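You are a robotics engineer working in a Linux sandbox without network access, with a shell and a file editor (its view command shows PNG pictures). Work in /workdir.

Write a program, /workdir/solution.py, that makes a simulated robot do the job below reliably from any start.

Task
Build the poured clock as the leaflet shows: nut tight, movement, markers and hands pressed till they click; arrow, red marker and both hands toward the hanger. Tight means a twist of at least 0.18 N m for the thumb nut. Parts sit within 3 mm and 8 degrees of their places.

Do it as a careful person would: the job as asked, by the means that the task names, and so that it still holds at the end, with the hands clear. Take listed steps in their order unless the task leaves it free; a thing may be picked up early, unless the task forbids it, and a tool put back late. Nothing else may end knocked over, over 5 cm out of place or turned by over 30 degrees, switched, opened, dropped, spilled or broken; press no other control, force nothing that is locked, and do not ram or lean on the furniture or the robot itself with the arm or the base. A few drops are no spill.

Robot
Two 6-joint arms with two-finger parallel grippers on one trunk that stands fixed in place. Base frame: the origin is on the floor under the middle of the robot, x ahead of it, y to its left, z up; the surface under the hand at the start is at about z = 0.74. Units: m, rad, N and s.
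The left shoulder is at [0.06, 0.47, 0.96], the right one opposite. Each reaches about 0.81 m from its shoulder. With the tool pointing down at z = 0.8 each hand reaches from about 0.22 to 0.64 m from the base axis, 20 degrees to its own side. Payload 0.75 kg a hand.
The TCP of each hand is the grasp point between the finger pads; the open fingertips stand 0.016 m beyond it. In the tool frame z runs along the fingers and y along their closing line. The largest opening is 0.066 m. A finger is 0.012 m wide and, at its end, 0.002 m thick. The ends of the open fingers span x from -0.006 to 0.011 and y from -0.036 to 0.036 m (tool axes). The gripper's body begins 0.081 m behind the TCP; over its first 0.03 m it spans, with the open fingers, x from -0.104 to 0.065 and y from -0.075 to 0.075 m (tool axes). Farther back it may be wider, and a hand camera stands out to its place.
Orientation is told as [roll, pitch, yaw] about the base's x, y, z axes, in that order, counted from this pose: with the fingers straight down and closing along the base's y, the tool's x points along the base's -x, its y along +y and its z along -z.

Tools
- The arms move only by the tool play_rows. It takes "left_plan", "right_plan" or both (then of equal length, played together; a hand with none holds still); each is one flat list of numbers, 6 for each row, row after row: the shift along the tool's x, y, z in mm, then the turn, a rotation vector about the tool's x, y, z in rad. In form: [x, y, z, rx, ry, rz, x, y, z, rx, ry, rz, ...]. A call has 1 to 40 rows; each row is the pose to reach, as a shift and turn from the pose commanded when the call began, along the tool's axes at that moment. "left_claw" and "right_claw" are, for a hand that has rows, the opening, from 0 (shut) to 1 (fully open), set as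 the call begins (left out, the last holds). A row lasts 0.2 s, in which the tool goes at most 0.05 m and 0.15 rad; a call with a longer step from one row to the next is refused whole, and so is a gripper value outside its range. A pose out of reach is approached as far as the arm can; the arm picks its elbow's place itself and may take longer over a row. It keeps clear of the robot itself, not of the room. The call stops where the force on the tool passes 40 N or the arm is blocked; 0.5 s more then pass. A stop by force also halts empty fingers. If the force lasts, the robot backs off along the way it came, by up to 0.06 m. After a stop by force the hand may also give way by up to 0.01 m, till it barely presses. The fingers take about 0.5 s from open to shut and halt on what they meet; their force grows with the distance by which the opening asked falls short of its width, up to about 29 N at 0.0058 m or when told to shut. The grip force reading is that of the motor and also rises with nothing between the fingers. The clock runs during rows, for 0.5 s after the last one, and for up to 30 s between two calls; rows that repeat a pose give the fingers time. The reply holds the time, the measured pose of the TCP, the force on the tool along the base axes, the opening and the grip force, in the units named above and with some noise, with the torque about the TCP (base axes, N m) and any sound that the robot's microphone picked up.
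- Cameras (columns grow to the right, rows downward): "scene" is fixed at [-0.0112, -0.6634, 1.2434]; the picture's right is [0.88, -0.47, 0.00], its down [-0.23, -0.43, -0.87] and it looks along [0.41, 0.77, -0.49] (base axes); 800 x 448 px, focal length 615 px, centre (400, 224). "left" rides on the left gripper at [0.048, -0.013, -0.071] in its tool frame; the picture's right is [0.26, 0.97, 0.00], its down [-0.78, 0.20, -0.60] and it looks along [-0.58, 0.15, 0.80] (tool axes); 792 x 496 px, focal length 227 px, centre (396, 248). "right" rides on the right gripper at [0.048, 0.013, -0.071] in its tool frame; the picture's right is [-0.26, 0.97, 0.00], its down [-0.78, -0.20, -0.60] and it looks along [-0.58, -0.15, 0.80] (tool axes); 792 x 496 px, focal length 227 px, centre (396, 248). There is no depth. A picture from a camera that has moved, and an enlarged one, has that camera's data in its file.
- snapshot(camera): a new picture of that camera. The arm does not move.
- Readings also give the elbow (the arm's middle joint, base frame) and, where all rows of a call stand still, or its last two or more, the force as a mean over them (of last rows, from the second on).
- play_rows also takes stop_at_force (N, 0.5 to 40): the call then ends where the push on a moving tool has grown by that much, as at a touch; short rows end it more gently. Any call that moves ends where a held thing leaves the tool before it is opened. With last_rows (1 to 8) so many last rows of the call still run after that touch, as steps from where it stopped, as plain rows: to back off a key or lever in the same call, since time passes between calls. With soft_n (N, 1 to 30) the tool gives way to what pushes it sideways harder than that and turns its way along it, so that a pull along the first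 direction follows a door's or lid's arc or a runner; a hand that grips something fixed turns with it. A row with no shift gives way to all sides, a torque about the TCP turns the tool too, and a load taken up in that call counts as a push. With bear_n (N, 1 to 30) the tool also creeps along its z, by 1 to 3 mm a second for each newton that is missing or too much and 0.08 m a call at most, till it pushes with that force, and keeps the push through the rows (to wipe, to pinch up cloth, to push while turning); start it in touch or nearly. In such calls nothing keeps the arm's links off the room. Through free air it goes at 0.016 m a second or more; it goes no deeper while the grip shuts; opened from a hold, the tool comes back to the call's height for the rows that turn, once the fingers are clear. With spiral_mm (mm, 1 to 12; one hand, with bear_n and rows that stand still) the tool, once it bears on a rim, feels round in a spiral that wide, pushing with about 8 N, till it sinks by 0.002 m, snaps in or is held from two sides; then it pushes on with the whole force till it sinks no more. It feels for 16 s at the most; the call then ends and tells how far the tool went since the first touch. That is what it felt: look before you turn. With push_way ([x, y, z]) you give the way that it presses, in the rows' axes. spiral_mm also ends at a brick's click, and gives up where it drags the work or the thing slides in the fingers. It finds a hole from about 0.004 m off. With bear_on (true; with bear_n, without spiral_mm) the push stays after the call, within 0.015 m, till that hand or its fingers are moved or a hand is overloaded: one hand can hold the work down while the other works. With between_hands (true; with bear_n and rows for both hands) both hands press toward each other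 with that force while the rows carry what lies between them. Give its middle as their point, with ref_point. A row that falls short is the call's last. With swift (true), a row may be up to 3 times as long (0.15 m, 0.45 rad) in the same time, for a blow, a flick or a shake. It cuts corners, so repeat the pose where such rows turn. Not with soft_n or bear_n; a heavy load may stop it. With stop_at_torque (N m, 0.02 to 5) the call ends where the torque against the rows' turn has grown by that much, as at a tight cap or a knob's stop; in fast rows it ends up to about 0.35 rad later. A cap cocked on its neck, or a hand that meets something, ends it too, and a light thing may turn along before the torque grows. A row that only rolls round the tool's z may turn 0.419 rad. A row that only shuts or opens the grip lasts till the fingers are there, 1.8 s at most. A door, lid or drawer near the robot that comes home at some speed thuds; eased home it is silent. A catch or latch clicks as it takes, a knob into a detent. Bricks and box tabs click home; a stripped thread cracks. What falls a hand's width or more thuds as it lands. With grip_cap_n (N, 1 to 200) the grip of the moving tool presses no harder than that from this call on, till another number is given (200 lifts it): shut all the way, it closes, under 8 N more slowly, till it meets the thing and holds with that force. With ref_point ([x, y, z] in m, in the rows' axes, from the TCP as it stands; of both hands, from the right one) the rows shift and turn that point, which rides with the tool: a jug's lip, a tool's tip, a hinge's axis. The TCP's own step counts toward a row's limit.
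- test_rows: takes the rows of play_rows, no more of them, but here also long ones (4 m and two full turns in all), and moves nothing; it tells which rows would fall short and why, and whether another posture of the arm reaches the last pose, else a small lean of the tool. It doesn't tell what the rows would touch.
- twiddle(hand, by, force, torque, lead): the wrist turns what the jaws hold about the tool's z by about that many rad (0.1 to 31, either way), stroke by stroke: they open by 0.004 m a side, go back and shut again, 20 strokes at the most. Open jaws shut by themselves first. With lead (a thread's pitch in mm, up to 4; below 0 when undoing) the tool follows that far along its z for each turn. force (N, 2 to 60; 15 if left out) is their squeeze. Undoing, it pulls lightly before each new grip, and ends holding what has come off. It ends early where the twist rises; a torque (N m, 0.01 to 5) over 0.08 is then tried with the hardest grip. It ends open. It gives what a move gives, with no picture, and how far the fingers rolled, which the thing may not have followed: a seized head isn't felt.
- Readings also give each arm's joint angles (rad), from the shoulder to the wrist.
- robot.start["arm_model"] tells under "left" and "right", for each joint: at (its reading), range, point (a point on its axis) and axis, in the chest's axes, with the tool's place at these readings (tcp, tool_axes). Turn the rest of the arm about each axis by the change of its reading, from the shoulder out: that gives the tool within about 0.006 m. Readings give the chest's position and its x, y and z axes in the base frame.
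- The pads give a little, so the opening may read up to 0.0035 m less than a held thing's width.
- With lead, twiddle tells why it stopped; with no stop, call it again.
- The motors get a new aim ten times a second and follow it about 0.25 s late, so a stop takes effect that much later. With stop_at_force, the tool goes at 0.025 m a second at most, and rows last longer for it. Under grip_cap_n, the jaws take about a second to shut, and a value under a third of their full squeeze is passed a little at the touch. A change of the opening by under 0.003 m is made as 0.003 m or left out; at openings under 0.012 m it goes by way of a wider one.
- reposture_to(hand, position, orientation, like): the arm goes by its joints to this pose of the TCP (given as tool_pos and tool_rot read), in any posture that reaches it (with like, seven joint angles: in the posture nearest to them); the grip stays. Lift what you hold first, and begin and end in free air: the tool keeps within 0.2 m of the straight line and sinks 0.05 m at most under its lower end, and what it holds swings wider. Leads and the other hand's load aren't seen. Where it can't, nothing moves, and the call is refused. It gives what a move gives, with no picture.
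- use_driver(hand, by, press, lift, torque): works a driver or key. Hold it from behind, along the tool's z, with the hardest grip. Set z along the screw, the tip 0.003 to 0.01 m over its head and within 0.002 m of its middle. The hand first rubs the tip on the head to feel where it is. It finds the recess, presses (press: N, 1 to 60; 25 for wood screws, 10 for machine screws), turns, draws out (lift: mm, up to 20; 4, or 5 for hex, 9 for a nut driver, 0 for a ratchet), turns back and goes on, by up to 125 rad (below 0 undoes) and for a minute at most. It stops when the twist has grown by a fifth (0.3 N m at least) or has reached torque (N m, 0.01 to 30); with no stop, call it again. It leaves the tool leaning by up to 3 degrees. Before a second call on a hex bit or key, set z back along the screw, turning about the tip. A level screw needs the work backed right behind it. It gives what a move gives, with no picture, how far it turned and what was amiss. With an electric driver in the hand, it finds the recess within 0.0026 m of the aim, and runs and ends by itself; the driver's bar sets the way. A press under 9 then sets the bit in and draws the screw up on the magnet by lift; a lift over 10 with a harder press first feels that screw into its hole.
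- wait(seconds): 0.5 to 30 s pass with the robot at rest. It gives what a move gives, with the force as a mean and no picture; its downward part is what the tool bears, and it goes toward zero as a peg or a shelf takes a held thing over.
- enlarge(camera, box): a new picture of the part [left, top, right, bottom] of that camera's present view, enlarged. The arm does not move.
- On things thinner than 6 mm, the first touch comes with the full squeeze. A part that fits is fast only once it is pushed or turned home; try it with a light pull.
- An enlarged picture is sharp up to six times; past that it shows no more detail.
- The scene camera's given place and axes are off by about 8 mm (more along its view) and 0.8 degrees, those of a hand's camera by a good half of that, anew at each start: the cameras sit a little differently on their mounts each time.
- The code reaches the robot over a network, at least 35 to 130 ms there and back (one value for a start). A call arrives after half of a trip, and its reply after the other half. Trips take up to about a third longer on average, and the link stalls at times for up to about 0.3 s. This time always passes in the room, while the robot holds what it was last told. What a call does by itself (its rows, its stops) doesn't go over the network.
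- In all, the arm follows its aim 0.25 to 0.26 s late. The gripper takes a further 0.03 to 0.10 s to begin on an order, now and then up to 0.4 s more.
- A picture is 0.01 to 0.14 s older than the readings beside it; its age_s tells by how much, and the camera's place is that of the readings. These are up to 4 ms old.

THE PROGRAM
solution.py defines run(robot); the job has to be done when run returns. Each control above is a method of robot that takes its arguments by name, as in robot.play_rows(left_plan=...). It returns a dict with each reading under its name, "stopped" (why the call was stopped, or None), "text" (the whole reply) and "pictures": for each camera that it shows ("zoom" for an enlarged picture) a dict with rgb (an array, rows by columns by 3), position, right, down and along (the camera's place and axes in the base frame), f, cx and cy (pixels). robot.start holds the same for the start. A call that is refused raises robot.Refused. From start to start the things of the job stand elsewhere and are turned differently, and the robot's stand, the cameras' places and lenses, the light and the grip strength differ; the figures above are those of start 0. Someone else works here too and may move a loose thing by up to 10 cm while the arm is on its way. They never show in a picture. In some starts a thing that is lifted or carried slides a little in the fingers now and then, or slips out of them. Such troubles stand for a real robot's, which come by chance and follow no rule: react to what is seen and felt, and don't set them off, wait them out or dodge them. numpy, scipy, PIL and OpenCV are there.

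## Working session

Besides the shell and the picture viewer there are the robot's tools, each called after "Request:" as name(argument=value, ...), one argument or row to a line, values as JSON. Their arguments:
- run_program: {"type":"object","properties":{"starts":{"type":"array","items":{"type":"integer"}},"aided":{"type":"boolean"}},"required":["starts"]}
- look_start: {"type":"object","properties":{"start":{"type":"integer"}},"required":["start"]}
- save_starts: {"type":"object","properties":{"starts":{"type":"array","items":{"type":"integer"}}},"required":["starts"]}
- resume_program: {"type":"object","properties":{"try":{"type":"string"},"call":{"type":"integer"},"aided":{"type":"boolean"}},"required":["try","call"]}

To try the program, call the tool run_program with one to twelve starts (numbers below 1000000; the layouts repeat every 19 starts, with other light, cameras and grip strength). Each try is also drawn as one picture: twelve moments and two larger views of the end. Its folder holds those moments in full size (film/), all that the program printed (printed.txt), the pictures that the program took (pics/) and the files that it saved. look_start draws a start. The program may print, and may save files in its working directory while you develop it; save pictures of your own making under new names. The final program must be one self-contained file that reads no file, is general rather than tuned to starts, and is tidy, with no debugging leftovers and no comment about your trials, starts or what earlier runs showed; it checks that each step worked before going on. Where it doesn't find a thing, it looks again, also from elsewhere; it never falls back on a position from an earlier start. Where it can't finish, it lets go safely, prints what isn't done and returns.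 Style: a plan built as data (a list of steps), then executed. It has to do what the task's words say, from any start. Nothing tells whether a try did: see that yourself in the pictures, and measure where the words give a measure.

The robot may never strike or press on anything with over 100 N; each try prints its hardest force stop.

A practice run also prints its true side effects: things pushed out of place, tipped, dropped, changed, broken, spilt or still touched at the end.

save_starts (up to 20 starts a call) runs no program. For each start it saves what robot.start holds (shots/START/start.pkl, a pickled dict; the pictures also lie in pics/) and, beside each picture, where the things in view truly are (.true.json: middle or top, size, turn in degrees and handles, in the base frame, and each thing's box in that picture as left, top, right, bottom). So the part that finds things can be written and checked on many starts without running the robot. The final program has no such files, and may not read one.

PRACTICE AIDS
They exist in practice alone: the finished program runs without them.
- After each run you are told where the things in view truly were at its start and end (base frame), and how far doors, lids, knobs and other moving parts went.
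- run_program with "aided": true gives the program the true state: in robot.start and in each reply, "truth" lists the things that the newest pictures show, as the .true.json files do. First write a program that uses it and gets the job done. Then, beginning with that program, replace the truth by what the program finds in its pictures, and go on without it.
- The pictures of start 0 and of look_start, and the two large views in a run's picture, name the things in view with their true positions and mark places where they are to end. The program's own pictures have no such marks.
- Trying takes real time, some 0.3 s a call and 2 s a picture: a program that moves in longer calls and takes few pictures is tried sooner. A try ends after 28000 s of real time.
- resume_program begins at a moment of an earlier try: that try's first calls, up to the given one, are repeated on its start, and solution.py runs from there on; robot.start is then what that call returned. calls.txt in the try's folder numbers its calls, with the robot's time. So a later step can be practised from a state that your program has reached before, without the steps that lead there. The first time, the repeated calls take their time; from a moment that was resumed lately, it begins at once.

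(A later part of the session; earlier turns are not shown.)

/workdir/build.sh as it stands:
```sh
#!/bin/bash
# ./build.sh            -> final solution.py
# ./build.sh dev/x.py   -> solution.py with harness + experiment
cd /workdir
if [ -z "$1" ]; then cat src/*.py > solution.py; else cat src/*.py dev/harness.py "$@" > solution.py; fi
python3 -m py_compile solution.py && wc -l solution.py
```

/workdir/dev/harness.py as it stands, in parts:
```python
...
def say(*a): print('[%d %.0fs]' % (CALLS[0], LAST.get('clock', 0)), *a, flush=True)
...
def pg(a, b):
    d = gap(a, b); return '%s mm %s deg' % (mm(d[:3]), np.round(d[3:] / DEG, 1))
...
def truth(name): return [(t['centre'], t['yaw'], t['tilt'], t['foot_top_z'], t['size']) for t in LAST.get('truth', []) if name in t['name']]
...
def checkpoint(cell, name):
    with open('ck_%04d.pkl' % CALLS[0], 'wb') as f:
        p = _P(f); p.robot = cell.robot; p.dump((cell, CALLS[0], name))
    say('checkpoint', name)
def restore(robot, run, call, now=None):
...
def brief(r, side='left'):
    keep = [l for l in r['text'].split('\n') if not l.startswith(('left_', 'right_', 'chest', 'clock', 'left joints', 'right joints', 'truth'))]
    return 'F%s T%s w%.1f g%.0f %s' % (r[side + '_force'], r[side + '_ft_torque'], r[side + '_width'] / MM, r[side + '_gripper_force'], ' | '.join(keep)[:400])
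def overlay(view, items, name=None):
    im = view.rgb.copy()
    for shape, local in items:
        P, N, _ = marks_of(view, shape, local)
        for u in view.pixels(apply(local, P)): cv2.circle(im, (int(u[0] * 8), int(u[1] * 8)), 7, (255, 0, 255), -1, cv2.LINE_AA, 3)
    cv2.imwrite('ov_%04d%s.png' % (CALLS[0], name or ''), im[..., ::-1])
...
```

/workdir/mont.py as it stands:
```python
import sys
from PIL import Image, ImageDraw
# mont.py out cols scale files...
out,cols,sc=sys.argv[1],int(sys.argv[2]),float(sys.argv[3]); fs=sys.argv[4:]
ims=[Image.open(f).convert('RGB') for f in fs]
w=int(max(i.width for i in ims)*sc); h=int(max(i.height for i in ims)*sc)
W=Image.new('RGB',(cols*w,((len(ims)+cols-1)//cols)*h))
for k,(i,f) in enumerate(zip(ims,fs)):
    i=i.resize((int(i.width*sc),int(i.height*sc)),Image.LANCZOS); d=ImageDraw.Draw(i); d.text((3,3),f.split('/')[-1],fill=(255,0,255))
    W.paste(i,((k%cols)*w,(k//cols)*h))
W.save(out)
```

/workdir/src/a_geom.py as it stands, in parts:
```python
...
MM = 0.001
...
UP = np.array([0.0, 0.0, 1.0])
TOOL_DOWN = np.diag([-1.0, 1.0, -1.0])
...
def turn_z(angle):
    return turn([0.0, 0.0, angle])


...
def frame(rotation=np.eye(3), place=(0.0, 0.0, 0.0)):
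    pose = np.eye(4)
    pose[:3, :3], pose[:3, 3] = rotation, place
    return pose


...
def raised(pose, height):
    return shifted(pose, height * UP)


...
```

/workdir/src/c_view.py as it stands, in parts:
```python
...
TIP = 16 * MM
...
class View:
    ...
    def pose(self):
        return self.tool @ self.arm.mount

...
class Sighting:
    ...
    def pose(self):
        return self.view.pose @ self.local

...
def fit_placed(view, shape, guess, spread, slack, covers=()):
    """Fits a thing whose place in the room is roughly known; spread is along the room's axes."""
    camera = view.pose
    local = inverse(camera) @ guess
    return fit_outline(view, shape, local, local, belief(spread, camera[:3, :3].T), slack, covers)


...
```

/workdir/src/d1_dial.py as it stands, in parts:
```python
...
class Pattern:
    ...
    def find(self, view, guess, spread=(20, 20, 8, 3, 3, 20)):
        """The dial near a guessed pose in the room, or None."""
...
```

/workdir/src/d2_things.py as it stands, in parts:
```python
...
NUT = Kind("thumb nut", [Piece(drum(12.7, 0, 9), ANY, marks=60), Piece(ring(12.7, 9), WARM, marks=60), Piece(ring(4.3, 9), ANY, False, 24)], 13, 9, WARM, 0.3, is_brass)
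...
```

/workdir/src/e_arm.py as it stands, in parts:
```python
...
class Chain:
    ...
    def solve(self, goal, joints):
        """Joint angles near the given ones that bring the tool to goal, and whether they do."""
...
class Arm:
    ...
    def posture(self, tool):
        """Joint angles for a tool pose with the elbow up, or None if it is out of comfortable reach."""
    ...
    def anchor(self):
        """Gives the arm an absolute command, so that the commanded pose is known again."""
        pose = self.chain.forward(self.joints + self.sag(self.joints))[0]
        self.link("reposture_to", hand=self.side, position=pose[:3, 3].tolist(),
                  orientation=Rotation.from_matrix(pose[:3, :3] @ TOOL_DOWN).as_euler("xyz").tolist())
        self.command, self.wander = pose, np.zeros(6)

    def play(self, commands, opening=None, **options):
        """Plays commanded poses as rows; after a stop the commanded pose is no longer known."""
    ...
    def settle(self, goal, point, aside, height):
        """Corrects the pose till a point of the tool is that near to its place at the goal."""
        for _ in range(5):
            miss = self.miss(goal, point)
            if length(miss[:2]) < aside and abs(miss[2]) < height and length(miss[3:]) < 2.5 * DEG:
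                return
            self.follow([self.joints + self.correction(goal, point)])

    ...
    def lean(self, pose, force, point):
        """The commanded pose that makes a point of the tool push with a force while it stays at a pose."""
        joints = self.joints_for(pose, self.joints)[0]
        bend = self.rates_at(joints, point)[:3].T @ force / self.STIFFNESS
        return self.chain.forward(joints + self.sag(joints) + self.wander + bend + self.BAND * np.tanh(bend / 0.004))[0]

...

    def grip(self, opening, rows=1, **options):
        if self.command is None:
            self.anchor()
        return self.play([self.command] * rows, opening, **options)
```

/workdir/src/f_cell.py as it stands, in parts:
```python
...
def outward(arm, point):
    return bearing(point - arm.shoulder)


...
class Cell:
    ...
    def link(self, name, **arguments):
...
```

Request:
resume_program(
  try="019_start0",
  call=149,
  aided=true,
)

```text
start 0: the program ran to its end; ended at 403 s after 11 calls; force stops 0; side effects: none; picture: runs/020_start0/film.png
truly, at the start (base frame, m): clock case middle [0.391, 0.11, 0.753], turned -78.0 degrees; poured dial middle [0.447, 0.381, 0.792], turned -81.0 degrees; rubber washer middle [0.442, -0.126, 0.754], turned 89.0 degrees; clock movement middle [0.291, 0.356, 0.771], turned -81.0 degrees; thumb nut middle [0.496, -0.149, 0.748], turned -31.0 degrees; twelve marker middle [0.285, -0.224, 0.75], turned 89.0 degrees; hour marker middle [0.334, -0.277, 0.75], turned 89.0 degrees; hour marker middle [0.287, -0.12, 0.75], turned 89.0 degrees; quarter marker middle [0.336, -0.173, 0.75], turned 89.0 degrees; hour marker middle [0.385, -0.226, 0.75], turned 89.0 degrees; hour marker middle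 [0.284, -0.276, 0.75], turned 89.0 degrees; quarter marker middle [0.387, -0.122, 0.75], turned 89.0 degrees; hour marker middle [0.286, -0.172, 0.75], turned 89.0 degrees; hour marker middle [0.335, -0.225, 0.75], turned 89.0 degrees; quarter marker middle [0.384, -0.278, 0.75], turned 89.0 degrees; hour marker middle [0.337, -0.121, 0.75], turned 89.0 degrees
truly, at the end (base frame, m): clock case middle [0.355, 0.078, 0.753], turned -87.0 degrees; poured dial middle [0.331, 0.077, 0.77], turned -87.0 degrees; rubber washer middle [0.331, 0.077, 0.774], turned -56.0 degrees; clock movement middle [0.326, 0.077, 0.775], turned -87.0 degrees; thumb nut middle [0.331, 0.077, 0.787], turned -86.0 degrees; twelve marker middle [0.285, -0.224, 0.75], turned 89.0 degrees; hour marker middle [0.334, -0.277, 0.75], turned 89.0 degrees; hour marker middle [0.287, -0.12, 0.75], turned 89.0 degrees; quarter marker middle [0.336, -0.173, 0.75], turned 89.0 degrees; hour marker middle [0.385, -0.226, 0.75], turned 89.0 degrees; hour marker middle [0.284, -0.276, 0.75], turned 89.0 degrees; quarter marker middle [0.387, -0.122, 0.75], turned 89.0 degrees; hour marker middle [0.286, -0.172, 0.75], turned 89.0 degrees; hour marker middle [0.335, -0.225, 0.75], turned 89.0 degrees; quarter marker middle [0.384, -0.278, 0.75], turned 89.0 degrees; hour marker middle [0.337, -0.121, 0.75], turned 89.0 degrees
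8 313s] dial [ 0.9  0.8 -0.2] mm [-0.   0.  -0.1] deg 261
[158 313s] nut [ 0.7  0.5 10.5] mm [0.2 0.2 0.2] deg 0.8230088495575221 [([0.342, 0.067, 0.787], 30.0, 0, [0.782, 0.791], [0.026, 0.026, 0.009])] [([0.341, 0.066, 0.77], -70.0, 0, [0.761, 0.778], [0.2, 0.2, 0.017])]
[159 402s] F[-0.9, -0.4, 1.9] T[0.06, 0.07, 0.0] w0.0 g5 fingers rolled: 3.037 | strokes: 3 | stopped: the grip shut on nothing
clock: 402.5
left_tool_pos: [0.346, 0.0545, 0.7876]
left_tool_rot: [-0.063, 0.026, 2.618]
left_force: [-0.9, -0.4, 1.9]
left_mean force: [0.23, -0.43, 1.34]
left_ft_torque: [0.06, 0.07, 0.0]
left_width: 0.0
left_gripper_force: 5.2
left_joint angles: [0.995, 0.745, 0.0, 1.361, -0.079, 1.04, -2.63]
left_elbow: [0.1952, 0.2628, 1.1402]
right_tool_pos: [0.3253, -0.4133, 0.9719]
right_tool_rot: [0.056, -0.004, 0.168]
right_force: [0.5, -0.1, 0.3]
right_mean force: [0.11, 0.1, -0.17]
right_ft_torque: [0.0, -0.01, 0.0]
right_width: 0.0661
right_gripper_force: 0.0
right_joint angles: [0.169, -0.243, 0.0, 2.133, 0.059, 1.25, -0.017]
right_elbow: [0.0462, -0.4721, 1.2661]
chest position: [-0.0, 0.0002, 0.96]
chest axes: [[1.0, 0.0, 0.0], [0.0, 1.0, 0.0], [0.0, 0.0, 1.0]]
fingers rolled: 3.037
strokes: 3
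stopped: the grip shut on nothing
{'stopped': 'the grip shut on nothing', 'clock': 402.5, 'left_tool_pos': [0.346, 0.0545, 0.7876], 'left_tool_rot': [-0.063, 0.026, 2.618], 'left_force': [-0.9, -0.4, 1.9], 'left_mean force': [0.23, -0.43, 1.34], 'left_ft_torque': [0.06, 0.07, 0.0], 'left_width': 0.0, 'left_gripper_force': 5.2, 'left_joint angles': [0.995, 0.745, 0.0, 1.361, -0.079, 1.04, -2.63], 'left_elbow': [0.1952, 0.2628, 1.1402], 'right_tool_pos': [0.3253, -0.4133, 0.9719], 'right_tool_rot': [0.056, -0.004, 0.168], 'right_force': [0.5, -0.1, 0.3], 'right_mean force': [0.11, 0.1, -0.17], 'right_ft_torque': [0.0, -0.01, 0.0], 'right_width': 0.0661, 'right_gripper_force': 0.0, 'right_joint angles': [0.169, -0.243, 0.0, 2.133, 0.059, 1.25, -0.017], 'right_elbow': [0.0462, -0.4721, 1.2661], 'chest position': [-0.0, 0.0002, 0.96], 'chest axes': [[1.0, 0.0, 0.0], [0.0, 1.0, 0.0], [0.0, 0.0, 1.0]], 'fingers rolled': 3.037, 'strokes': 3}
[159 402s] [ 7.8 -3.8  0.9] mm [   0.8    4.1 -157.6] deg
[160 402s] dial [-9.8 10.8 -0.1] mm [  0.   -0.1 -17.3] deg 132
[160 402s] nut [0. 0. 8.] mm [ 0.  0. -0.] deg 0.0 [([0.331, 0.077, 0.787], -86.0, 0, [0.782, 0.791], [0.026, 0.026, 0.009])] [([0.331, 0.077, 0.77], -87.0, 0, [0.761, 0.778], [0.2, 0.2, 0.017])]
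[160 402s] end; real 405 s
```

```bash
cd /workdir && grep -v "^left_\|^right_\|^chest\|^{" runs/020_start0/printed.txt | cut -c1-260; tail -12 runs/020_start0/calls.txt; python3 mont.py pics/m.png 2 0.9 runs/020_start0/ov_*.png
```

```text
[152 175s] dial [-0.2 -2.  -0.4] mm [ 0.1 -0.   0. ] deg 224
[152 175s] nut [ 0.5  0.3 11.7] mm [-0.1  0.1  0. ] deg 0.8392857142857143 [([0.342, 0.064, 0.788], -15.0, 0, [0.784, 0.793], [0.026, 0.026, 0.009])] [([0.342, 0.064, 0.77], -65.0, 0, [0.761, 0.778], [0.2, 0.2, 0.017])]
[154 177s] [ 0.3 -0.4 -0.1] mm [0.2 0.3 0.2] deg
[154 177s] checkpoint at nut
[155 256s] F[1.7, -3.6, 0.8] T[0.01, 0.08, 0.27] w65.8 g0 fingers rolled: 4.922 | strokes: 6
clock: 255.7
fingers rolled: 4.922
strokes: 6
[155 256s] [-0.2  4.7  0.3] mm [  -1.3    3.4 -176.8] deg
[156 256s] dial [-3.1  1.7  0.1] mm [-0.2 -0.1 -5. ] deg 254
[156 256s] nut [ 0.6  0.6 10.5] mm [0.1 0.4 0. ] deg 0.8392857142857143 [([0.341, 0.066, 0.787], 30.0, 0, [0.782, 0.791], [0.026, 0.026, 0.009])] [([0.34, 0.065, 0.77], -70.0, 0, [0.761, 0.778], [0.2, 0.2, 0.017])]
[157 313s] F[-2.4, 4.6, -0.4] T[-0.09, -0.04, -0.01] w66.1 g0 stopped: the force on the tool changed by as much as was asked; the commanded pose is now the measured one | fingers rolled: 0.035 | strokes: 3
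clock: 313.3
stopped: the force on the tool changed by as much as was asked; the commanded pose is now the measured one
fingers rolled: 0.035
strokes: 3
[157 313s] [0.5 4.9 0.9] mm [  -1.6    6.2 -177.5] deg
[158 313s] dial [ 0.9  0.8 -0.2] mm [-0.   0.  -0.1] deg 261
[158 313s] nut [ 0.7  0.5 10.5] mm [0.2 0.2 0.2] deg 0.8230088495575221 [([0.342, 0.067, 0.787], 30.0, 0, [0.782, 0.791], [0.026, 0.026, 0.009])] [([0.341, 0.066, 0.77], -70.0, 0, [0.761, 0.778], [0.2, 0.2, 0.017])]
[159 402s] F[-0.9, -0.4, 1.9] T[0.06, 0.07, 0.0] w0.0 g5 fingers rolled: 3.037 | strokes: 3 | stopped: the grip shut on nothing
clock: 402.5
fingers rolled: 3.037
strokes: 3
stopped: the grip shut on nothing
[159 402s] [ 7.8 -3.8  0.9] mm [   0.8    4.1 -157.6] deg
[160 402s] dial [-9.8 10.8 -0.1] mm [  0.   -0.1 -17.3] deg 132
[160 402s] nut [0. 0. 8.] mm [ 0.  0. -0.] deg 0.0 [([0.331, 0.077, 0.787], -86.0, 0, [0.782, 0.791], [0.026, 0.026, 0.009])] [([0.331, 0.077, 0.77], -87.0, 0, [0.761, 0.778], [0.2, 0.2, 0.017])]
[160 402s] end; real 405 s
149 168.9 s play_rows
150 172.5 s play_rows
151 175.4 s play_rows
152 175.5 s enlarge
153 176.7 s play_rows
154 177.4 s play_rows
155 255.7 s twiddle
156 255.8 s enlarge
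157 313.3 s twiddle
158 313.3 s enlarge
159 402.5 s twiddle
160 402.6 s enlarge
```

View /workdir/pics/m.png

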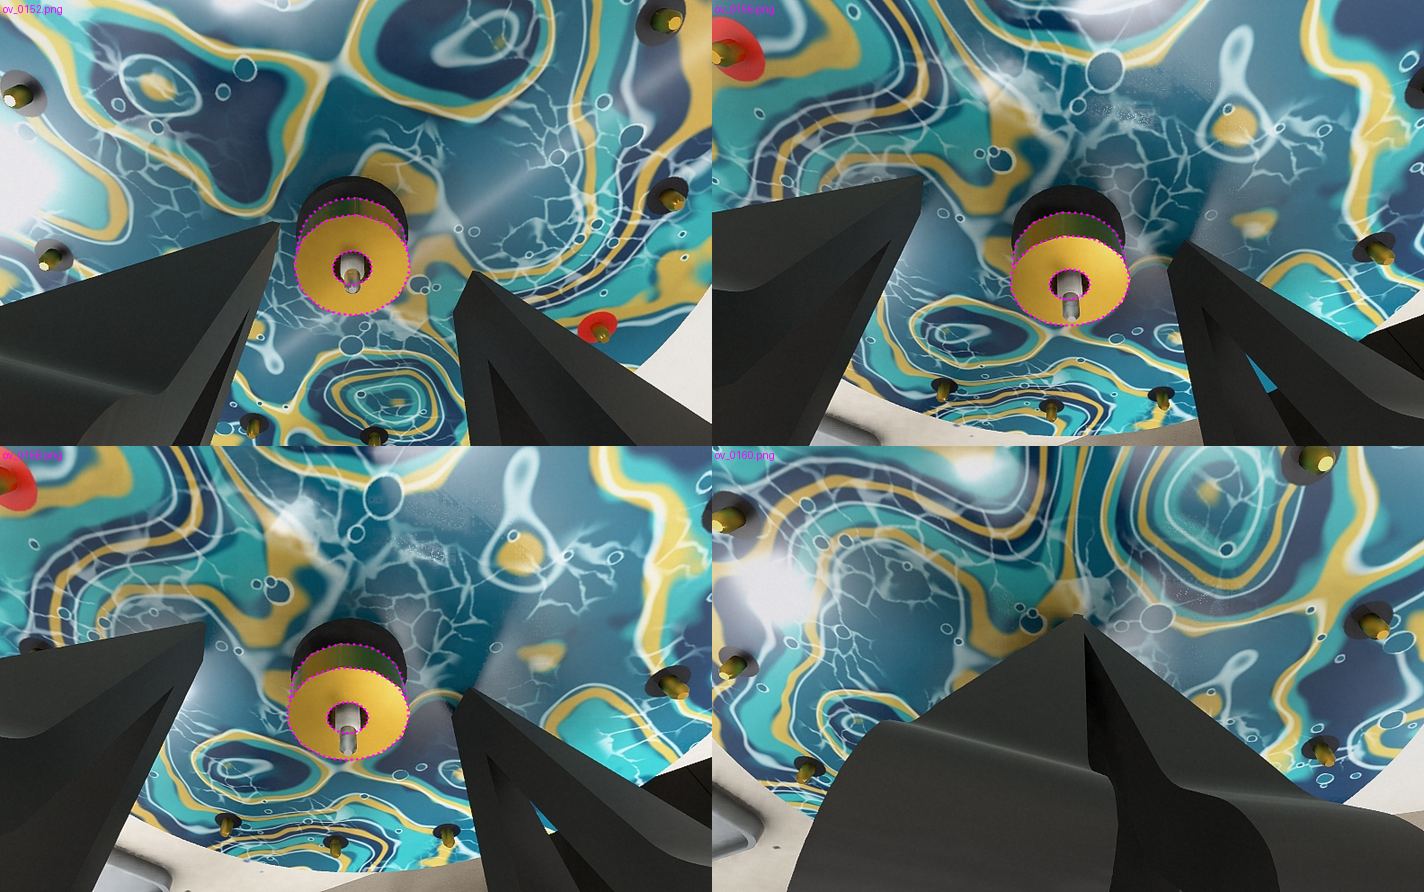

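```bash
cd /workdir
python3 - <<'EOF'
p='/workdir/src/e_arm.py'; s=open(p).read()
s=s.replace('''    def grip(self, opening''','''    def roll(self, angle, pace=0.41, opening=None, **options):
        """Turns the last joint alone, clockwise as the camera sees it."""
        if self.command is None:
            self.anchor()
        count = int(abs(angle) / pace) + 1
        rows = [v for k in range(count) for v in (0.0, 0.0, 0.0, 0.0, 0.0, float(angle * (k + 1) / count))]
        reply = self.link("play_rows", **{self.side + "_plan": rows}, **options)
        self.command = None if reply["stopped"] else self.command @ frame(turn_z(angle))
        return reply

    def grip(self, opening''')
open(p,'w').write(s)
EOF
cat > dev/x10.py <<'EOF'
def experiment(robot):
    cell = restore(robot, '020_start0', 154); arm = cell.left; T = np.array([0, 0, TIP])
    def over(h):
        p = frame(turn_z(outward(arm, cell.dial[:3, 3])) @ TOOL_DOWN, cell.dial[:3, 3] + (h + TIP) * UP)
        return p @ frame(turn_z(-2.75 - arm.posture(p)[5]))
    def look():
        v = arm.look(cell.dial[:3, 3], 0.055); d = cell.pattern.find(v, cell.dial, (8, 8, 4, 1, 1, 30)); say('dial', pg(cell.dial, d.pose), d.count); cell.dial = d.pose
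        n = fit_placed(v, NUT.shape, raised(cell.dial, 8 * MM), [1, 1, 5, 1, 1, 1], 3 * MM); say('nut', pg(cell.dial, n.pose), round(n.quality, 2), truth('thumb'), truth('poured')[:1])
        overlay(v, [(NUT.shape, n.local)])
        return n.pose[2, 3] - cell.dial[2, 3]
    def lag(): return arm.command is not None and np.round((arm.chain.solve(arm.command, arm.joints)[0] - arm.joints) * 1e3, 1)
    arm.roll(-2.75 - arm.joints[5]); say(arm.joints)
    for k in range(9):
        h = look()
        arm.settle(over(h + 2.5 * MM), T, 0.8 * MM, 1 * MM); say('at', pg(over(h + 2.5 * MM), arm.tool))
        if h < 5.6 * MM: break
        r = arm.grip(0); say('grip', brief(r))
        rest = arm.command
        r = arm.play([arm.lean(arm.tool, -10 * UP, T)]); say('lean', brief(r), lag())
        r = arm.roll(5.5, stop_at_torque=0.15); say('roll', brief(r), lag(), pg(over(h + 2.5 * MM), arm.tool))
        if arm.command is None: arm.anchor()
        r = arm.play([arm.lean(arm.tool, 0 * UP, T)]); arm.grip(0.036)
        arm.roll(-2.75 - arm.joints[5])
    checkpoint(cell, 'near seat')
    r = arm.grip(0); r = arm.play([arm.lean(arm.tool, -15 * UP, T)]); say('lean', brief(r), lag())
    for k in range(24):
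        r = arm.roll(0.22); say('roll', brief(r), lag(), truth('thumb'))
        if lag()[5] > 36: break
    r = arm.play([arm.lean(arm.tool, 0 * UP, T)]); arm.grip(0.036); look(); arm.grip(0.04); checkpoint(cell, 'tight')
EOF
./build.sh dev/x10.py
```

```text
1468 solution.py
```

Request:
resume_program(
  try="020_start0",
  call=154,
  aided=true,
)

```text
start 0: the program ran to its end; ended at 199 s after 20 calls; force stops 0; side effects: clock nut is still touched; picture: runs/021_start0/film.png
truly, at the start (base frame, m): clock case middle [0.391, 0.11, 0.753], turned -78.0 degrees; poured dial middle [0.447, 0.381, 0.792], turned -81.0 degrees; rubber washer middle [0.442, -0.126, 0.754], turned 89.0 degrees; clock movement middle [0.291, 0.356, 0.771], turned -81.0 degrees; thumb nut middle [0.496, -0.149, 0.748], turned -31.0 degrees; twelve marker middle [0.285, -0.224, 0.75], turned 89.0 degrees; hour marker middle [0.334, -0.277, 0.75], turned 89.0 degrees; hour marker middle [0.287, -0.12, 0.75], turned 89.0 degrees; quarter marker middle [0.336, -0.173, 0.75], turned 89.0 degrees; hour marker middle [0.385, -0.226, 0.75], turned 89.0 degrees; hour marker middle [0.284, -0.276, 0.75], turned 89.0 degrees; quarter marker middle [0.387, -0.122, 0.75], turned 89.0 degrees; hour marker middle [0.286, -0.172, 0.75], turned 89.0 degrees; hour marker middle [0.335, -0.225, 0.75], turned 89.0 degrees; quarter marker middle [0.384, -0.278, 0.75], turned 89.0 degrees; hour marker middle [0.337, -0.121, 0.75], turned 89.0 degrees
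truly, at the end (base frame, m): clock case middle [0.359, 0.075, 0.753], turned -65.0 degrees; poured dial middle [0.338, 0.064, 0.77], turned -65.0 degrees; rubber washer middle [0.338, 0.064, 0.774], turned 85.0 degrees; clock movement middle [0.333, 0.063, 0.775], turned -65.0 degrees; thumb nut middle [0.338, 0.065, 0.787], turned 41.0 degrees; twelve marker middle [0.285, -0.224, 0.75], turned 89.0 degrees; hour marker middle [0.334, -0.277, 0.75], turned 89.0 degrees; hour marker middle [0.287, -0.12, 0.75], turned 89.0 degrees; quarter marker middle [0.336, -0.173, 0.75], turned 89.0 degrees; hour marker middle [0.385, -0.226, 0.75], turned 89.0 degrees; hour marker middle [0.284, -0.276, 0.75], turned 89.0 degrees; quarter marker middle [0.387, -0.122, 0.75], turned 89.0 degrees; hour marker middle [0.286, -0.172, 0.75], turned 89.0 degrees; hour marker middle [0.335, -0.225, 0.75], turned 89.0 degrees; quarter marker middle [0.384, -0.278, 0.75], turned 89.0 degrees; hour marker middle [0.337, -0.121, 0.75], turned 89.0 degrees
[155 179s] [ 0.9926  0.6929  1.4193 -0.0404  1.0023  2.9526]
[156 179s] dial [-1.4  0.6 -0.1] mm [-0.2 -0.1  0. ] deg 212
[156 179s] nut [ 0.8  0.1 11.5] mm [-0.  -0.1  0.2] deg 0.74 [([0.342, 0.064, 0.788], -15.0, 0, [0.784, 0.793], [0.026, 0.026, 0.009])] [([0.342, 0.064, 0.77], -65.0, 0, [0.761, 0.778], [0.2, 0.2, 0.017])]
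[160 183s] at [ 0.  -0.  -0.4] mm [0.5 0.5 0.3] deg
[161 184s] grip F[0.9, -1.1, 0.6] T[-0.05, -0.12, 0.06] w24.4 g29 
[162 185s] lean F[3.4, -7.9, 11.5] T[0.03, 0.13, 0.01] w24.4 g29  [ 1.5  9.5  5.1 -2.4  5.   0.2]
[163 190s] roll F[-0.2, -0.9, 9.7] T[-0.09, -0.11, 0.16] w23.2 g29  [ -1.4   3.8   7.5   0.5  -1.4 -14.1] [-1.   0.9 -2.7] mm [ 1.2  0.2 45.7] deg
[167 193s] dial [-1.5  1.1  0.2] mm [ 0.  -0.1 -0.3] deg 206
[167 193s] nut [ 0.8  0.5 10.6] mm [-0.2  0.  -0.1] deg 0.82 [([0.341, 0.066, 0.787], 41.0, 0, [0.782, 0.791], [0.026, 0.026, 0.009])] [([0.34, 0.065, 0.77], -65.0, 0, [0.761, 0.778], [0.2, 0.2, 0.017])]
[172 198s] at [-3.4 -1.9 -1.2] mm [ 1.6 -2.1 17.1] deg
[173 199s] grip F[-0.8, -2.5, 0.3] T[-0.24, -0.11, 1.3] w24.9 g29 
Traceback (most recent call last):
  File "solution.py", line 1434, in run
    try: experiment(robot)
         ~~~~~~~~~~^^^^^^^
  File "solution.py", line 1458, in experiment
    r = arm.play([arm.lean(arm.tool, -10 * UP, T)]); say('lean', brief(r), lag())
  File "solution.py", line 925, in play
    reply = self.link("play_rows", **arguments)
  File "solution.py", line 1381, in _dev_link
    r = _link(self, name, **a); CALLS[0] += 1
  File "solution.py", line 1111, in link
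    raise Trouble(f"{name} was refused: {refusal}") from None
<run_path>.Trouble: play_rows was refused: row 1 steps farther than a row can; nothing moved

[173 199s] end; real 63 s
```

```bash
cd /workdir && cat > dev/x10.py <<'EOF'
def experiment(robot):
    cell = restore(robot, '020_start0', 154); arm = cell.left; T = np.array([0, 0, TIP])
    def over(n):
        p = frame(turn_z(outward(arm, n)) @ TOOL_DOWN, n + (2.5 * MM + TIP) * UP)
        return p @ frame(turn_z(arm.posture(p)[5] - 2.75))
    def look():
        v = arm.look(cell.dial[:3, 3], 0.055); d = cell.pattern.find(v, cell.dial, (8, 8, 4, 1, 1, 30)); say('dial', pg(cell.dial, d.pose), d.count); cell.dial = d.pose
        n = fit_placed(v, NUT.shape, raised(cell.dial, 8 * MM), [1, 1, 5, 1, 1, 1], 3 * MM); say('nut', pg(cell.dial, n.pose), round(n.quality, 2), truth('thumb'), truth('poured')[:1])
        overlay(v, [(NUT.shape, n.local)])
        return n.pose[:3, 3]
    def lag(): return arm.command is not None and np.round((arm.chain.solve(arm.command, arm.joints)[0] - arm.joints) * 1e3, 1)
    r = arm.roll(arm.joints[5] - 2.75); say(arm.joints, brief(r), lag())
    for k in range(9):
        n = look()
        arm.settle(over(n), T, 1.0 * MM, 1.2 * MM); say('at', pg(over(n), arm.tool))
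        if n[2] - cell.dial[2, 3] < 5.6 * MM: break
        r = arm.grip(0); say('grip', brief(r))
        rest = arm.command
        r = arm.play([arm.lean(arm.tool, -10 * UP, T)]); say('lean', brief(r), lag())
        r = arm.roll(5.5, stop_at_torque=0.15); say('roll', brief(r), lag(), pg(over(n), arm.tool))
        if arm.command is None: arm.anchor()
        r = arm.play([arm.lean(arm.tool, 0 * UP, T)]); arm.grip(0.036)
        r = arm.roll(arm.joints[5] - 2.75); say('back', brief(r), lag())
    checkpoint(cell, 'near seat')
    r = arm.grip(0); r = arm.play([arm.lean(arm.tool, -15 * UP, T)]); say('lean', brief(r), lag())
    for k in range(24):
        r = arm.roll(0.22); say('roll', brief(r), lag(), truth('thumb'))
        if lag()[5] < -36: break
    r = arm.play([arm.lean(arm.tool, 0 * UP, T)]); arm.grip(0.036); look(); arm.grip(0.04); checkpoint(cell, 'tight')
EOF
./build.sh dev/x10.py
```

```text
1468 solution.py
```

Request:
resume_program(
  try="020_start0",
  call=154,
  aided=true,
)

```text
start 0: the program ran to its end; ended at 285 s after 85 calls; force stops 0; side effects: none; picture: runs/022_start0/film.png
truly, at the start (base frame, m): clock case middle [0.391, 0.11, 0.753], turned -78.0 degrees; poured dial middle [0.447, 0.381, 0.792], turned -81.0 degrees; rubber washer middle [0.442, -0.126, 0.754], turned 89.0 degrees; clock movement middle [0.291, 0.356, 0.771], turned -81.0 degrees; thumb nut middle [0.496, -0.149, 0.748], turned -31.0 degrees; twelve marker middle [0.285, -0.224, 0.75], turned 89.0 degrees; hour marker middle [0.334, -0.277, 0.75], turned 89.0 degrees; hour marker middle [0.287, -0.12, 0.75], turned 89.0 degrees; quarter marker middle [0.336, -0.173, 0.75], turned 89.0 degrees; hour marker middle [0.385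, -0.226, 0.75], turned 89.0 degrees; hour marker middle [0.284, -0.276, 0.75], turned 89.0 degrees; quarter marker middle [0.387, -0.122, 0.75], turned 89.0 degrees; hour marker middle [0.286, -0.172, 0.75], turned 89.0 degrees; hour marker middle [0.335, -0.225, 0.75], turned 89.0 degrees; quarter marker middle [0.384, -0.278, 0.75], turned 89.0 degrees; hour marker middle [0.337, -0.121, 0.75], turned 89.0 degrees
truly, at the end (base frame, m): clock case middle [0.363, 0.076, 0.753], turned -66.0 degrees; poured dial middle [0.341, 0.066, 0.77], turned -66.0 degrees; rubber washer middle [0.342, 0.066, 0.774], turned 83.0 degrees; clock movement middle [0.337, 0.064, 0.775], turned -66.0 degrees; thumb nut middle [0.342, 0.066, 0.78], turned -46.0 degrees; twelve marker middle [0.285, -0.224, 0.75], turned 89.0 degrees; hour marker middle [0.334, -0.277, 0.75], turned 89.0 degrees; hour marker middle [0.287, -0.12, 0.75], turned 89.0 degrees; quarter marker middle [0.336, -0.173, 0.75], turned 89.0 degrees; hour marker middle [0.385, -0.226, 0.75], turned 89.0 degrees; hour marker middle [0.284, -0.276, 0.75], turned 89.0 degrees; quarter marker middle [0.387, -0.122, 0.75], turned 89.0 degrees; hour marker middle [0.286, -0.172, 0.75], turned 89.0 degrees; hour marker middle [0.335, -0.225, 0.75], turned 89.0 degrees; quarter marker middle [0.384, -0.278, 0.75], turned 89.0 degrees; hour marker middle [0.337, -0.121, 0.75], turned 89.0 degrees
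2  3.1 -8. ] [([0.342, 0.066, 0.781], 103.0, 0, [0.776, 0.785], [0.026, 0.026, 0.009])]
[224 273s] roll F[0.6, -1.3, 15.6] T[0.14, 0.13, 0.2] w23.2 g29  [  2.   15.4  12.8  -1.9   1.4 -10.4] [([0.342, 0.066, 0.781], 90.0, 0, [0.776, 0.785], [0.026, 0.026, 0.009])]
[225 274s] roll F[-0.3, -0.1, 16.4] T[0.02, 0.12, 0.15] w23.2 g29  [ 1.9 15.2 13.1 -0.7  0.9 -1.9] [([0.342, 0.066, 0.781], 77.0, 0, [0.776, 0.785], [0.026, 0.026, 0.009])]
[226 275s] roll F[-1.7, 1.7, 15.9] T[-0.05, 0.01, 0.13] w23.2 g29  [ 2.2 15.9 11.3 -1.1  3.7 -0.2] [([0.342, 0.066, 0.781], 64.0, 0, [0.776, 0.785], [0.026, 0.026, 0.009])]
[227 276s] roll F[1.0, -1.8, 15.6] T[0.14, 0.15, 0.2] w23.2 g29  [ 2.  15.6 11.4  0.1  4.  -8.7] [([0.342, 0.066, 0.781], 52.0, 0, [0.776, 0.785], [0.026, 0.026, 0.009])]
[228 276s] roll F[-0.4, -0.6, 14.8] T[0.09, 0.03, 0.17] w23.2 g30  [ 1.8 14.2 13.7  0.5  1.  -8.7] [([0.342, 0.066, 0.781], 40.0, 0, [0.776, 0.785], [0.026, 0.026, 0.009])]
[229 277s] roll F[2.2, -3.9, 14.9] T[0.08, -0.01, 0.12] w23.2 g29  [ 1.8 15.  12.1  0.7  3.2 -3.8] [([0.342, 0.066, 0.781], 27.0, 0, [0.776, 0.785], [0.026, 0.026, 0.009])]
[230 278s] roll F[2.6, -4.5, 14.7] T[0.06, 0.06, 0.15] w23.2 g29  [ 1.7 15.1 11.6  1.3  4.8 -6.2] [([0.342, 0.066, 0.781], 14.0, 0, [0.776, 0.785], [0.026, 0.026, 0.009])]
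[231 279s] roll F[2.4, -2.6, 13.5] T[0.1, 0.06, 0.15] w23.2 g29  [  1.7  15.6  10.6   1.3   6.1 -10.3] [([0.342, 0.066, 0.781], 2.0, 0, [0.776, 0.785], [0.026, 0.026, 0.009])]
[232 280s] roll F[-0.1, 0.2, 13.3] T[0.01, -0.04, 0.12] w23.2 g29  [ 2.1 15.1 11.1  0.1  5.6 -0.5] [([0.342, 0.066, 0.781], -11.0, 0, [0.776, 0.785], [0.026, 0.026, 0.009])]
[233 280s] roll F[0.6, -0.5, 14.5] T[-0.1, 0.02, 0.25] w23.2 g29  [  1.7  15.2  11.    0.9   6.3 -15.7] [([0.342, 0.066, 0.781], -23.0, 0, [0.776, 0.785], [0.026, 0.026, 0.009])]
[234 281s] roll F[-0.6, 0.9, 14.2] T[-0.18, -0.05, 0.28] w23.2 g28  [  2.5  15.2  11.4  -1.1   5.1 -10.9] [([0.342, 0.066, 0.78], -36.0, 0, [0.776, 0.785], [0.026, 0.026, 0.009])]
[235 282s] roll F[-0.6, -2.0, 13.0] T[-0.05, 0.03, 0.3] w23.2 g29  [ 3.6 14.2 10.4 -5.3  7.  -5.7] [([0.342, 0.066, 0.78], -46.0, 0, [0.776, 0.785], [0.026, 0.026, 0.009])]
[238 284s] dial [-0.5 -0.3  0.3] mm [ 0.2 -0.1 -0.4] deg 198
[238 284s] nut [0.5 0.3 7.7] mm [-0.4  0.5  0. ] deg 0.24 [([0.342, 0.066, 0.78], -46.0, 0, [0.776, 0.785], [0.026, 0.026, 0.009])] [([0.341, 0.066, 0.77], -66.0, 0, [0.761, 0.778], [0.2, 0.2, 0.017])]
[239 285s] checkpoint tight
[239 285s] end; real 366 s
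```

```bash
cd /workdir && cut -c1-230 runs/022_start0/printed.txt
```

```text
[155 179s] [ 0.9926  0.6929  1.4205 -0.0392  0.9996  2.7359] F[-4.0, 7.7, 1.7] T[-0.02, -0.08, -0.13] w36.5 g0  [  1.6 -12.1 -12.    1.1   1.3  15.4]
[156 179s] dial [-1.2  0.7 -0. ] mm [-0.2 -0.1 -0.1] deg 193
[156 179s] nut [ 0.8  0.  11.6] mm [-0.3  0.1  0. ] deg 0.8 [([0.342, 0.064, 0.788], -15.0, 0, [0.784, 0.793], [0.026, 0.026, 0.009])] [([0.342, 0.064, 0.77], -65.0, 0, [0.761, 0.778], [0.2, 0.2, 0.017])]
[159 182s] at [ 0.6 -0.6 -0.2] mm [0.4 0.1 0.4] deg
[160 183s] grip F[-3.9, 6.6, 0.3] T[-0.08, -0.1, 0.1] w23.2 g29 
[161 184s] lean F[3.0, -4.7, 12.9] T[0.04, 0.06, 0.01] w23.2 g29  [ 1.2  6.   8.2  2.7  5.  -3.4]
[162 190s] roll F[1.5, -2.1, 8.9] T[0.1, -0.04, 0.15] w23.2 g29  [ 0.7  5.3  4.5  4.9  8.8 -7.3] [ 0.2 -1.1 -1.5] mm [ 0.3 -0.2 45.1] deg
[165 195s] back F[0.8, -0.3, -1.5] T[0.05, 0.07, -0.04] w36.0 g0  [  1.1 -23.3 -11.5  -1.1  -0.4  12.9]
[166 195s] dial [-1.   1.1  0.1] mm [ 0.   0.  -0.3] deg 193
[166 195s] nut [ 0.8 -0.  10.6] mm [-0.1 -0.2 -0.3] deg 0.79 [([0.342, 0.065, 0.787], 29.0, 0, [0.782, 0.791], [0.026, 0.026, 0.009])] [([0.341, 0.064, 0.77], -65.0, 0, [0.761, 0.778], [0.2, 0.2, 0.017])]
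[167 196s] at [ 0.5 -0.8  0.3] mm [ 0.7  0.2 -0.1] deg
[168 197s] grip F[2.9, -5.7, 0.2] T[0.02, -0.12, 0.04] w23.2 g29 
[169 198s] lean F[4.0, -6.5, 11.9] T[0.1, -0.02, 0.02] w23.2 g29  [ 2.   6.7  7.6  0.8  5.4 -3.1]
[170 203s] roll F[3.1, -4.6, 8.9] T[-0.12, -0.1, 0.16] w23.2 g30  [  1.9   3.2   7.6   1.7   6.6 -13.9] [ 0.4 -1.  -1.6] mm [ 0.7  0.1 45.4] deg
[173 209s] back F[1.2, -1.3, -0.9] T[0.02, -0.02, -0.12] w36.0 g0  [  0.8 -21.8  -9.6   3.7  -1.7  13.7]
[174 209s] dial [0.  0.1 0.1] mm [-0.1  0.1 -0.1] deg 196
[174 209s] nut [0.9 0.1 9.4] mm [-0.1  0.   0.1] deg 0.78 [([0.342, 0.065, 0.786], 74.0, 0, [0.781, 0.79], [0.026, 0.026, 0.009])] [([0.341, 0.065, 0.77], -65.0, 0, [0.761, 0.778], [0.2, 0.2, 0.017])]
[178 212s] at [-0.2 -0.2  0.7] mm [ 0.9  0.6 -0.2] deg
[179 213s] grip F[-5.4, 7.9, 3.1] T[-0.11, 0.03, 0.02] w23.2 g29 
[180 214s] lean F[1.9, -3.7, 14.7] T[-0.07, 0.0, -0.01] w23.2 g29  [-0.3 13.5  5.9  0.8  1.6 -2.1]
[181 218s] roll F[0.3, -2.2, 12.3] T[-0.08, -0.08, 0.16] w23.2 g30  [  0.3   8.5   7.9  -1.4   1.2 -11.6] [-0.2 -0.5 -2. ] mm [ 1.2  0.2 45.4] deg
[184 223s] back F[3.0, -4.7, -1.5] T[0.04, 0.03, -0.09] w36.0 g0  [ -0.  -18.  -11.9   1.1   7.5  11.2]
[185 223s] dial [-0.2  0.1 -0.2] mm [ 0.  -0.1 -0.2] deg 191
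[185 223s] nut [0.7 0.1 8.3] mm [ 0.   0.  -0.2] deg 0.79 [([0.342, 0.065, 0.785], 118.0, 0, [0.78, 0.789], [0.026, 0.026, 0.009])] [([0.341, 0.065, 0.77], -66.0, 0, [0.761, 0.778], [0.2, 0.2, 0.017])]
[186 224s] at [ 0.2 -0.3 -0.2] mm [ 1.   0.6 -0.1] deg
[187 225s] grip F[1.4, -3.2, -0.8] T[-0.19, -0.1, 0.04] w23.2 g29 
[188 226s] lean F[0.0, 1.4, 12.8] T[-0.11, 0.04, 0.02] w23.2 g29  [ 1.1 12.4  7.  -2.5  0.4  2.8]
[189 231s] roll F[3.4, -6.7, 12.1] T[0.09, 0.05, 0.15] w23.2 g29  [-0.1  9.7  3.4  0.5  9.  -4.7] [ 0.2 -0.5 -2.5] mm [ 1.  -0.1 45.1] deg
[192 236s] back F[0.2, -1.1, 0.0] T[0.01, 0.03, -0.09] w36.0 g0  [  0.6 -17.5 -12.7   1.4   3.5  14.2]
[193 236s] dial [-0.1  0.7  0.1] mm [-0.  0.  0.] deg 190
[193 236s] nut [0.7 0.1 7.2] mm [-0.   0.1  0.1] deg 0.75 [([0.341, 0.066, 0.784], 163.0, 0, [0.779, 0.788], [0.026, 0.026, 0.009])] [([0.341, 0.065, 0.77], -66.0, 0, [0.761, 0.778], [0.2, 0.2, 0.017])]
[194 238s] at [-0.3  0.3 -1. ] mm [1.3 0.4 0. ] deg
[195 238s] grip F[3.5, -5.9, 0.2] T[-0.07, 0.01, 0.0] w23.2 g30 
[196 239s] lean F[-1.0, 0.5, 13.3] T[-0.03, 0.01, 0.05] w23.2 g30  [ 1.  11.1  7.3 -1.1  0.   2. ]
[197 243s] roll F[0.8, -1.1, 11.3] T[-0.04, -0.09, 0.14] w23.2 g29  [ 1.1  7.5  6.1 -0.1  4.  -9.9] [ 0.6 -1.3 -2.8] mm [ 0.8 -0.1 45.7] deg
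[200 248s] back F[-0.4, 1.6, -0.5] T[0.04, 0.09, -0.03] w36.0 g0  [  0.6 -19.8 -12.6   0.3  -0.8  11. ]
[201 248s] dial [ 0.3 -0.2 -0.1] mm [ 0.1  0.  -0.1] deg 185
[201 248s] nut [ 0.9 -0.   6.2] mm [-0.  -0.1 -0.1] deg 0.77 [([0.342, 0.065, 0.783], -151.0, 0, [0.778, 0.787], [0.026, 0.026, 0.009])] [([0.341, 0.065, 0.77], -66.0, 0, [0.761, 0.778], [0.2, 0.2, 0.017])]
[202 249s] at [-0.2 -0.  -0.9] mm [ 0.9  0.1 -0.3] deg
[203 250s] grip F[0.4, -0.3, 1.0] T[-0.06, -0.02, -0.08] w23.2 g29 
[204 251s] lean F[2.9, -3.8, 11.9] T[0.06, 0.12, 0.05] w23.2 g29  [ 1.   9.5  9.2 -0.5  0.8  3.5]
[205 256s] roll F[1.3, -2.4, 10.3] T[-0.06, -0.14, 0.1] w23.2 g29  [  2.1   7.4   7.1  -0.3   6.6 -11.9] [ 0.9 -1.  -1.4] mm [ 0.4 -0.3 45.8] deg
[208 261s] back F[-3.5, 4.7, -0.4] T[-0.08, -0.07, -0.05] w36.0 g0  [  0.1 -20.5 -11.8  -0.5  -0.4  13.6]
[209 261s] dial [ 0.7  0.1 -0.1] mm [-0.1 -0.1  0. ] deg 188
[209 261s] nut [0.6 0.2 5. ] mm [0.  0.1 0. ] deg 0.74 [([0.342, 0.066, 0.782], -105.0, 0, [0.777, 0.786], [0.026, 0.026, 0.009])] [([0.342, 0.065, 0.77], -66.0, 0, [0.761, 0.778], [0.2, 0.2, 0.017])]
[209 261s] at [ 0.3 -1.   0. ] mm [ 0.5 -0.2 -1.2] deg
[209 261s] checkpoint near seat
[211 263s] lean F[-1.9, 2.3, 17.1] T[0.01, 0.2, 0.07] w23.2 g29  [ 1.2 17.9 15.3 -0.7 -1.1  5.6]
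[212 264s] roll F[0.2, -1.0, 18.0] T[0.08, 0.12, 0.18] w23.2 g28  [ 1.2 15.9 17.3 -0.7 -2.9 -4. ] [([0.342, 0.066, 0.781], -118.0, 0, [0.777, 0.786], [0.026, 0.026, 0.009])]
[213 265s] roll F[3.2, -4.8, 16.4] T[0.06, 0.12, 0.16] w23.2 g29  [ 1.6 16.3 16.  -2.3 -1.3 -6.5] [([0.342, 0.066, 0.781], -131.0, 0, [0.777, 0.786], [0.026, 0.026, 0.009])]
[214 265s] roll F[0.8, -1.7, 16.0] T[-0.14, 0.08, 0.17] w23.2 g29  [  0.8  17.9  12.1  -0.5   3.5 -10.2] [([0.342, 0.066, 0.781], -144.0, 0, [0.777, 0.786], [0.026, 0.026, 0.009])]
[215 266s] roll F[-0.4, 0.6, 15.8] T[-0.01, 0.1, 0.17] w23.2 g29  [ 1.4 18.  11.5 -1.6  3.6 -4.9] [([0.342, 0.066, 0.781], -156.0, 0, [0.777, 0.786], [0.026, 0.026, 0.009])]
[216 267s] roll F[1.5, -1.8, 15.7] T[-0.11, 0.07, 0.11] w23.2 g29  [ 1.1 18.6 10.  -1.   5.6 -9.6] [([0.342, 0.066, 0.781], -169.0, 0, [0.777, 0.786], [0.026, 0.026, 0.009])]
[217 268s] roll F[-1.5, 0.5, 15.6] T[-0.02, 0.09, 0.14] w23.2 g29  [  0.9  16.9  12.9  -0.5   1.2 -14. ] [([0.342, 0.066, 0.781], 179.0, 0, [0.777, 0.786], [0.026, 0.026, 0.009])]
[218 269s] roll F[-2.2, 1.8, 15.6] T[-0.15, 0.05, 0.15] w23.2 g28  [  1.5  17.6  11.2  -2.2   3.1 -12.8] [([0.342, 0.066, 0.781], 166.0, 0, [0.777, 0.786], [0.026, 0.026, 0.009])]
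[219 269s] roll F[-0.2, -1.8, 15.3] T[0.05, 0.14, 0.15] w23.2 g29  [ 1.4 17.6 11.1 -2.1  3.3 -6.3] [([0.342, 0.066, 0.781], 153.0, 0, [0.777, 0.786], [0.026, 0.026, 0.009])]
[220 270s] roll F[1.3, -1.3, 14.6] T[0.01, 0.17, 0.18] w23.2 g29  [ 1.6 17.  12.  -1.9  1.3 -8.5] [([0.342, 0.066, 0.781], 141.0, 0, [0.777, 0.786], [0.026, 0.026, 0.009])]
[221 271s] roll F[0.7, 0.5, 15.4] T[-0.04, 0.0, 0.09] w23.2 g29  [ 1.8 17.3 10.9 -1.8  2.9 -3.6] [([0.342, 0.066, 0.781], 128.0, 0, [0.777, 0.786], [0.026, 0.026, 0.009])]
[222 272s] roll F[-1.0, 0.9, 15.3] T[-0.08, 0.11, 0.17] w23.2 g28  [  2.4  16.9  11.5  -3.2   1.9 -10.3] [([0.342, 0.066, 0.781], 116.0, 0, [0.776, 0.786], [0.026, 0.026, 0.009])]
[223 272s] roll F[0.5, -1.0, 15.7] T[0.13, 0.12, 0.17] w23.2 g28  [ 1.6 16.9 10.9 -0.2  3.1 -8. ] [([0.342, 0.066, 0.781], 103.0, 0, [0.776, 0.785], [0.026, 0.026, 0.009])]
[224 273s] roll F[0.6, -1.3, 15.6] T[0.14, 0.13, 0.2] w23.2 g29  [  2.   15.4  12.8  -1.9   1.4 -10.4] [([0.342, 0.066, 0.781], 90.0, 0, [0.776, 0.785], [0.026, 0.026, 0.009])]
[225 274s] roll F[-0.3, -0.1, 16.4] T[0.02, 0.12, 0.15] w23.2 g29  [ 1.9 15.2 13.1 -0.7  0.9 -1.9] [([0.342, 0.066, 0.781], 77.0, 0, [0.776, 0.785], [0.026, 0.026, 0.009])]
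[226 275s] roll F[-1.7, 1.7, 15.9] T[-0.05, 0.01, 0.13] w23.2 g29  [ 2.2 15.9 11.3 -1.1  3.7 -0.2] [([0.342, 0.066, 0.781], 64.0, 0, [0.776, 0.785], [0.026, 0.026, 0.009])]
[227 276s] roll F[1.0, -1.8, 15.6] T[0.14, 0.15, 0.2] w23.2 g29  [ 2.  15.6 11.4  0.1  4.  -8.7] [([0.342, 0.066, 0.781], 52.0, 0, [0.776, 0.785], [0.026, 0.026, 0.009])]
[228 276s] roll F[-0.4, -0.6, 14.8] T[0.09, 0.03, 0.17] w23.2 g30  [ 1.8 14.2 13.7  0.5  1.  -8.7] [([0.342, 0.066, 0.781], 40.0, 0, [0.776, 0.785], [0.026, 0.026, 0.009])]
[229 277s] roll F[2.2, -3.9, 14.9] T[0.08, -0.01, 0.12] w23.2 g29  [ 1.8 15.  12.1  0.7  3.2 -3.8] [([0.342, 0.066, 0.781], 27.0, 0, [0.776, 0.785], [0.026, 0.026, 0.009])]
[230 278s] roll F[2.6, -4.5, 14.7] T[0.06, 0.06, 0.15] w23.2 g29  [ 1.7 15.1 11.6  1.3  4.8 -6.2] [([0.342, 0.066, 0.781], 14.0, 0, [0.776, 0.785], [0.026, 0.026, 0.009])]
[231 279s] roll F[2.4, -2.6, 13.5] T[0.1, 0.06, 0.15] w23.2 g29  [  1.7  15.6  10.6   1.3   6.1 -10.3] [([0.342, 0.066, 0.781], 2.0, 0, [0.776, 0.785], [0.026, 0.026, 0.009])]
[232 280s] roll F[-0.1, 0.2, 13.3] T[0.01, -0.04, 0.12] w23.2 g29  [ 2.1 15.1 11.1  0.1  5.6 -0.5] [([0.342, 0.066, 0.781], -11.0, 0, [0.776, 0.785], [0.026, 0.026, 0.009])]
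[233 280s] roll F[0.6, -0.5, 14.5] T[-0.1, 0.02, 0.25] w23.2 g29  [  1.7  15.2  11.    0.9   6.3 -15.7] [([0.342, 0.066, 0.781], -23.0, 0, [0.776, 0.785], [0.026, 0.026, 0.009])]
[234 281s] roll F[-0.6, 0.9, 14.2] T[-0.18, -0.05, 0.28] w23.2 g28  [  2.5  15.2  11.4  -1.1   5.1 -10.9] [([0.342, 0.066, 0.78], -36.0, 0, [0.776, 0.785], [0.026, 0.026, 0.009])]
[235 282s] roll F[-0.6, -2.0, 13.0] T[-0.05, 0.03, 0.3] w23.2 g29  [ 3.6 14.2 10.4 -5.3  7.  -5.7] [([0.342, 0.066, 0.78], -46.0, 0, [0.776, 0.785], [0.026, 0.026, 0.009])]
[238 284s] dial [-0.5 -0.3  0.3] mm [ 0.2 -0.1 -0.4] deg 198
[238 284s] nut [0.5 0.3 7.7] mm [-0.4  0.5  0. ] deg 0.24 [([0.342, 0.066, 0.78], -46.0, 0, [0.776, 0.785], [0.026, 0.026, 0.009])] [([0.341, 0.066, 0.77], -66.0, 0, [0.761, 0.778], [0.2, 0.2, 0.017])]
[239 285s] checkpoint tight
[239 285s] end; real 366 s
```

```bash
cd /workdir && cat > dev/x10.py <<'EOF'
def experiment(robot):
    cell = restore(robot, '022_start0', 239); arm = cell.left; T = np.array([0, 0, TIP])
    def over(n):
        p = frame(turn_z(outward(arm, n)) @ TOOL_DOWN, n + (2.5 * MM + TIP) * UP)
        return p @ frame(turn_z(arm.posture(p)[5] - 2.75))
    def look():
        v = arm.look(cell.dial[:3, 3], 0.055); d = cell.pattern.find(v, cell.dial, (8, 8, 4, 1, 1, 30)); say('dial', pg(cell.dial, d.pose), d.count); cell.dial = d.pose
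        n = fit_placed(v, NUT.shape, raised(cell.dial, 4 * MM), [1, 1, 5, 1, 1, 1], 3 * MM); say('nut', pg(cell.dial, n.pose), round(n.quality, 2), truth('thumb'), truth('poured')[:1])
        overlay(v, [(NUT.shape, n.local)])
        return n.pose[:3, 3]
    r = arm.roll(arm.joints[5] - 2.75); n = look(); arm.settle(over(n), T, 1.0 * MM, 1.2 * MM)
    r = arm.grip(0); r = arm.play([arm.lean(arm.tool, -15 * UP, T)]); say('lean', brief(r))
    for k in range(20):
        r = arm.roll(0.15); say('roll', brief(r), arm.joints[5].round(3), [t[1] for t in truth('thumb') + truth('poured')[:1]])
        if k == 3: checkpoint(cell, 'turning')
    r = arm.play([arm.lean(arm.tool, 0 * UP, T)]); arm.grip(0.036); look()
EOF
./build.sh dev/x10.py
```

```text
1455 solution.py
```

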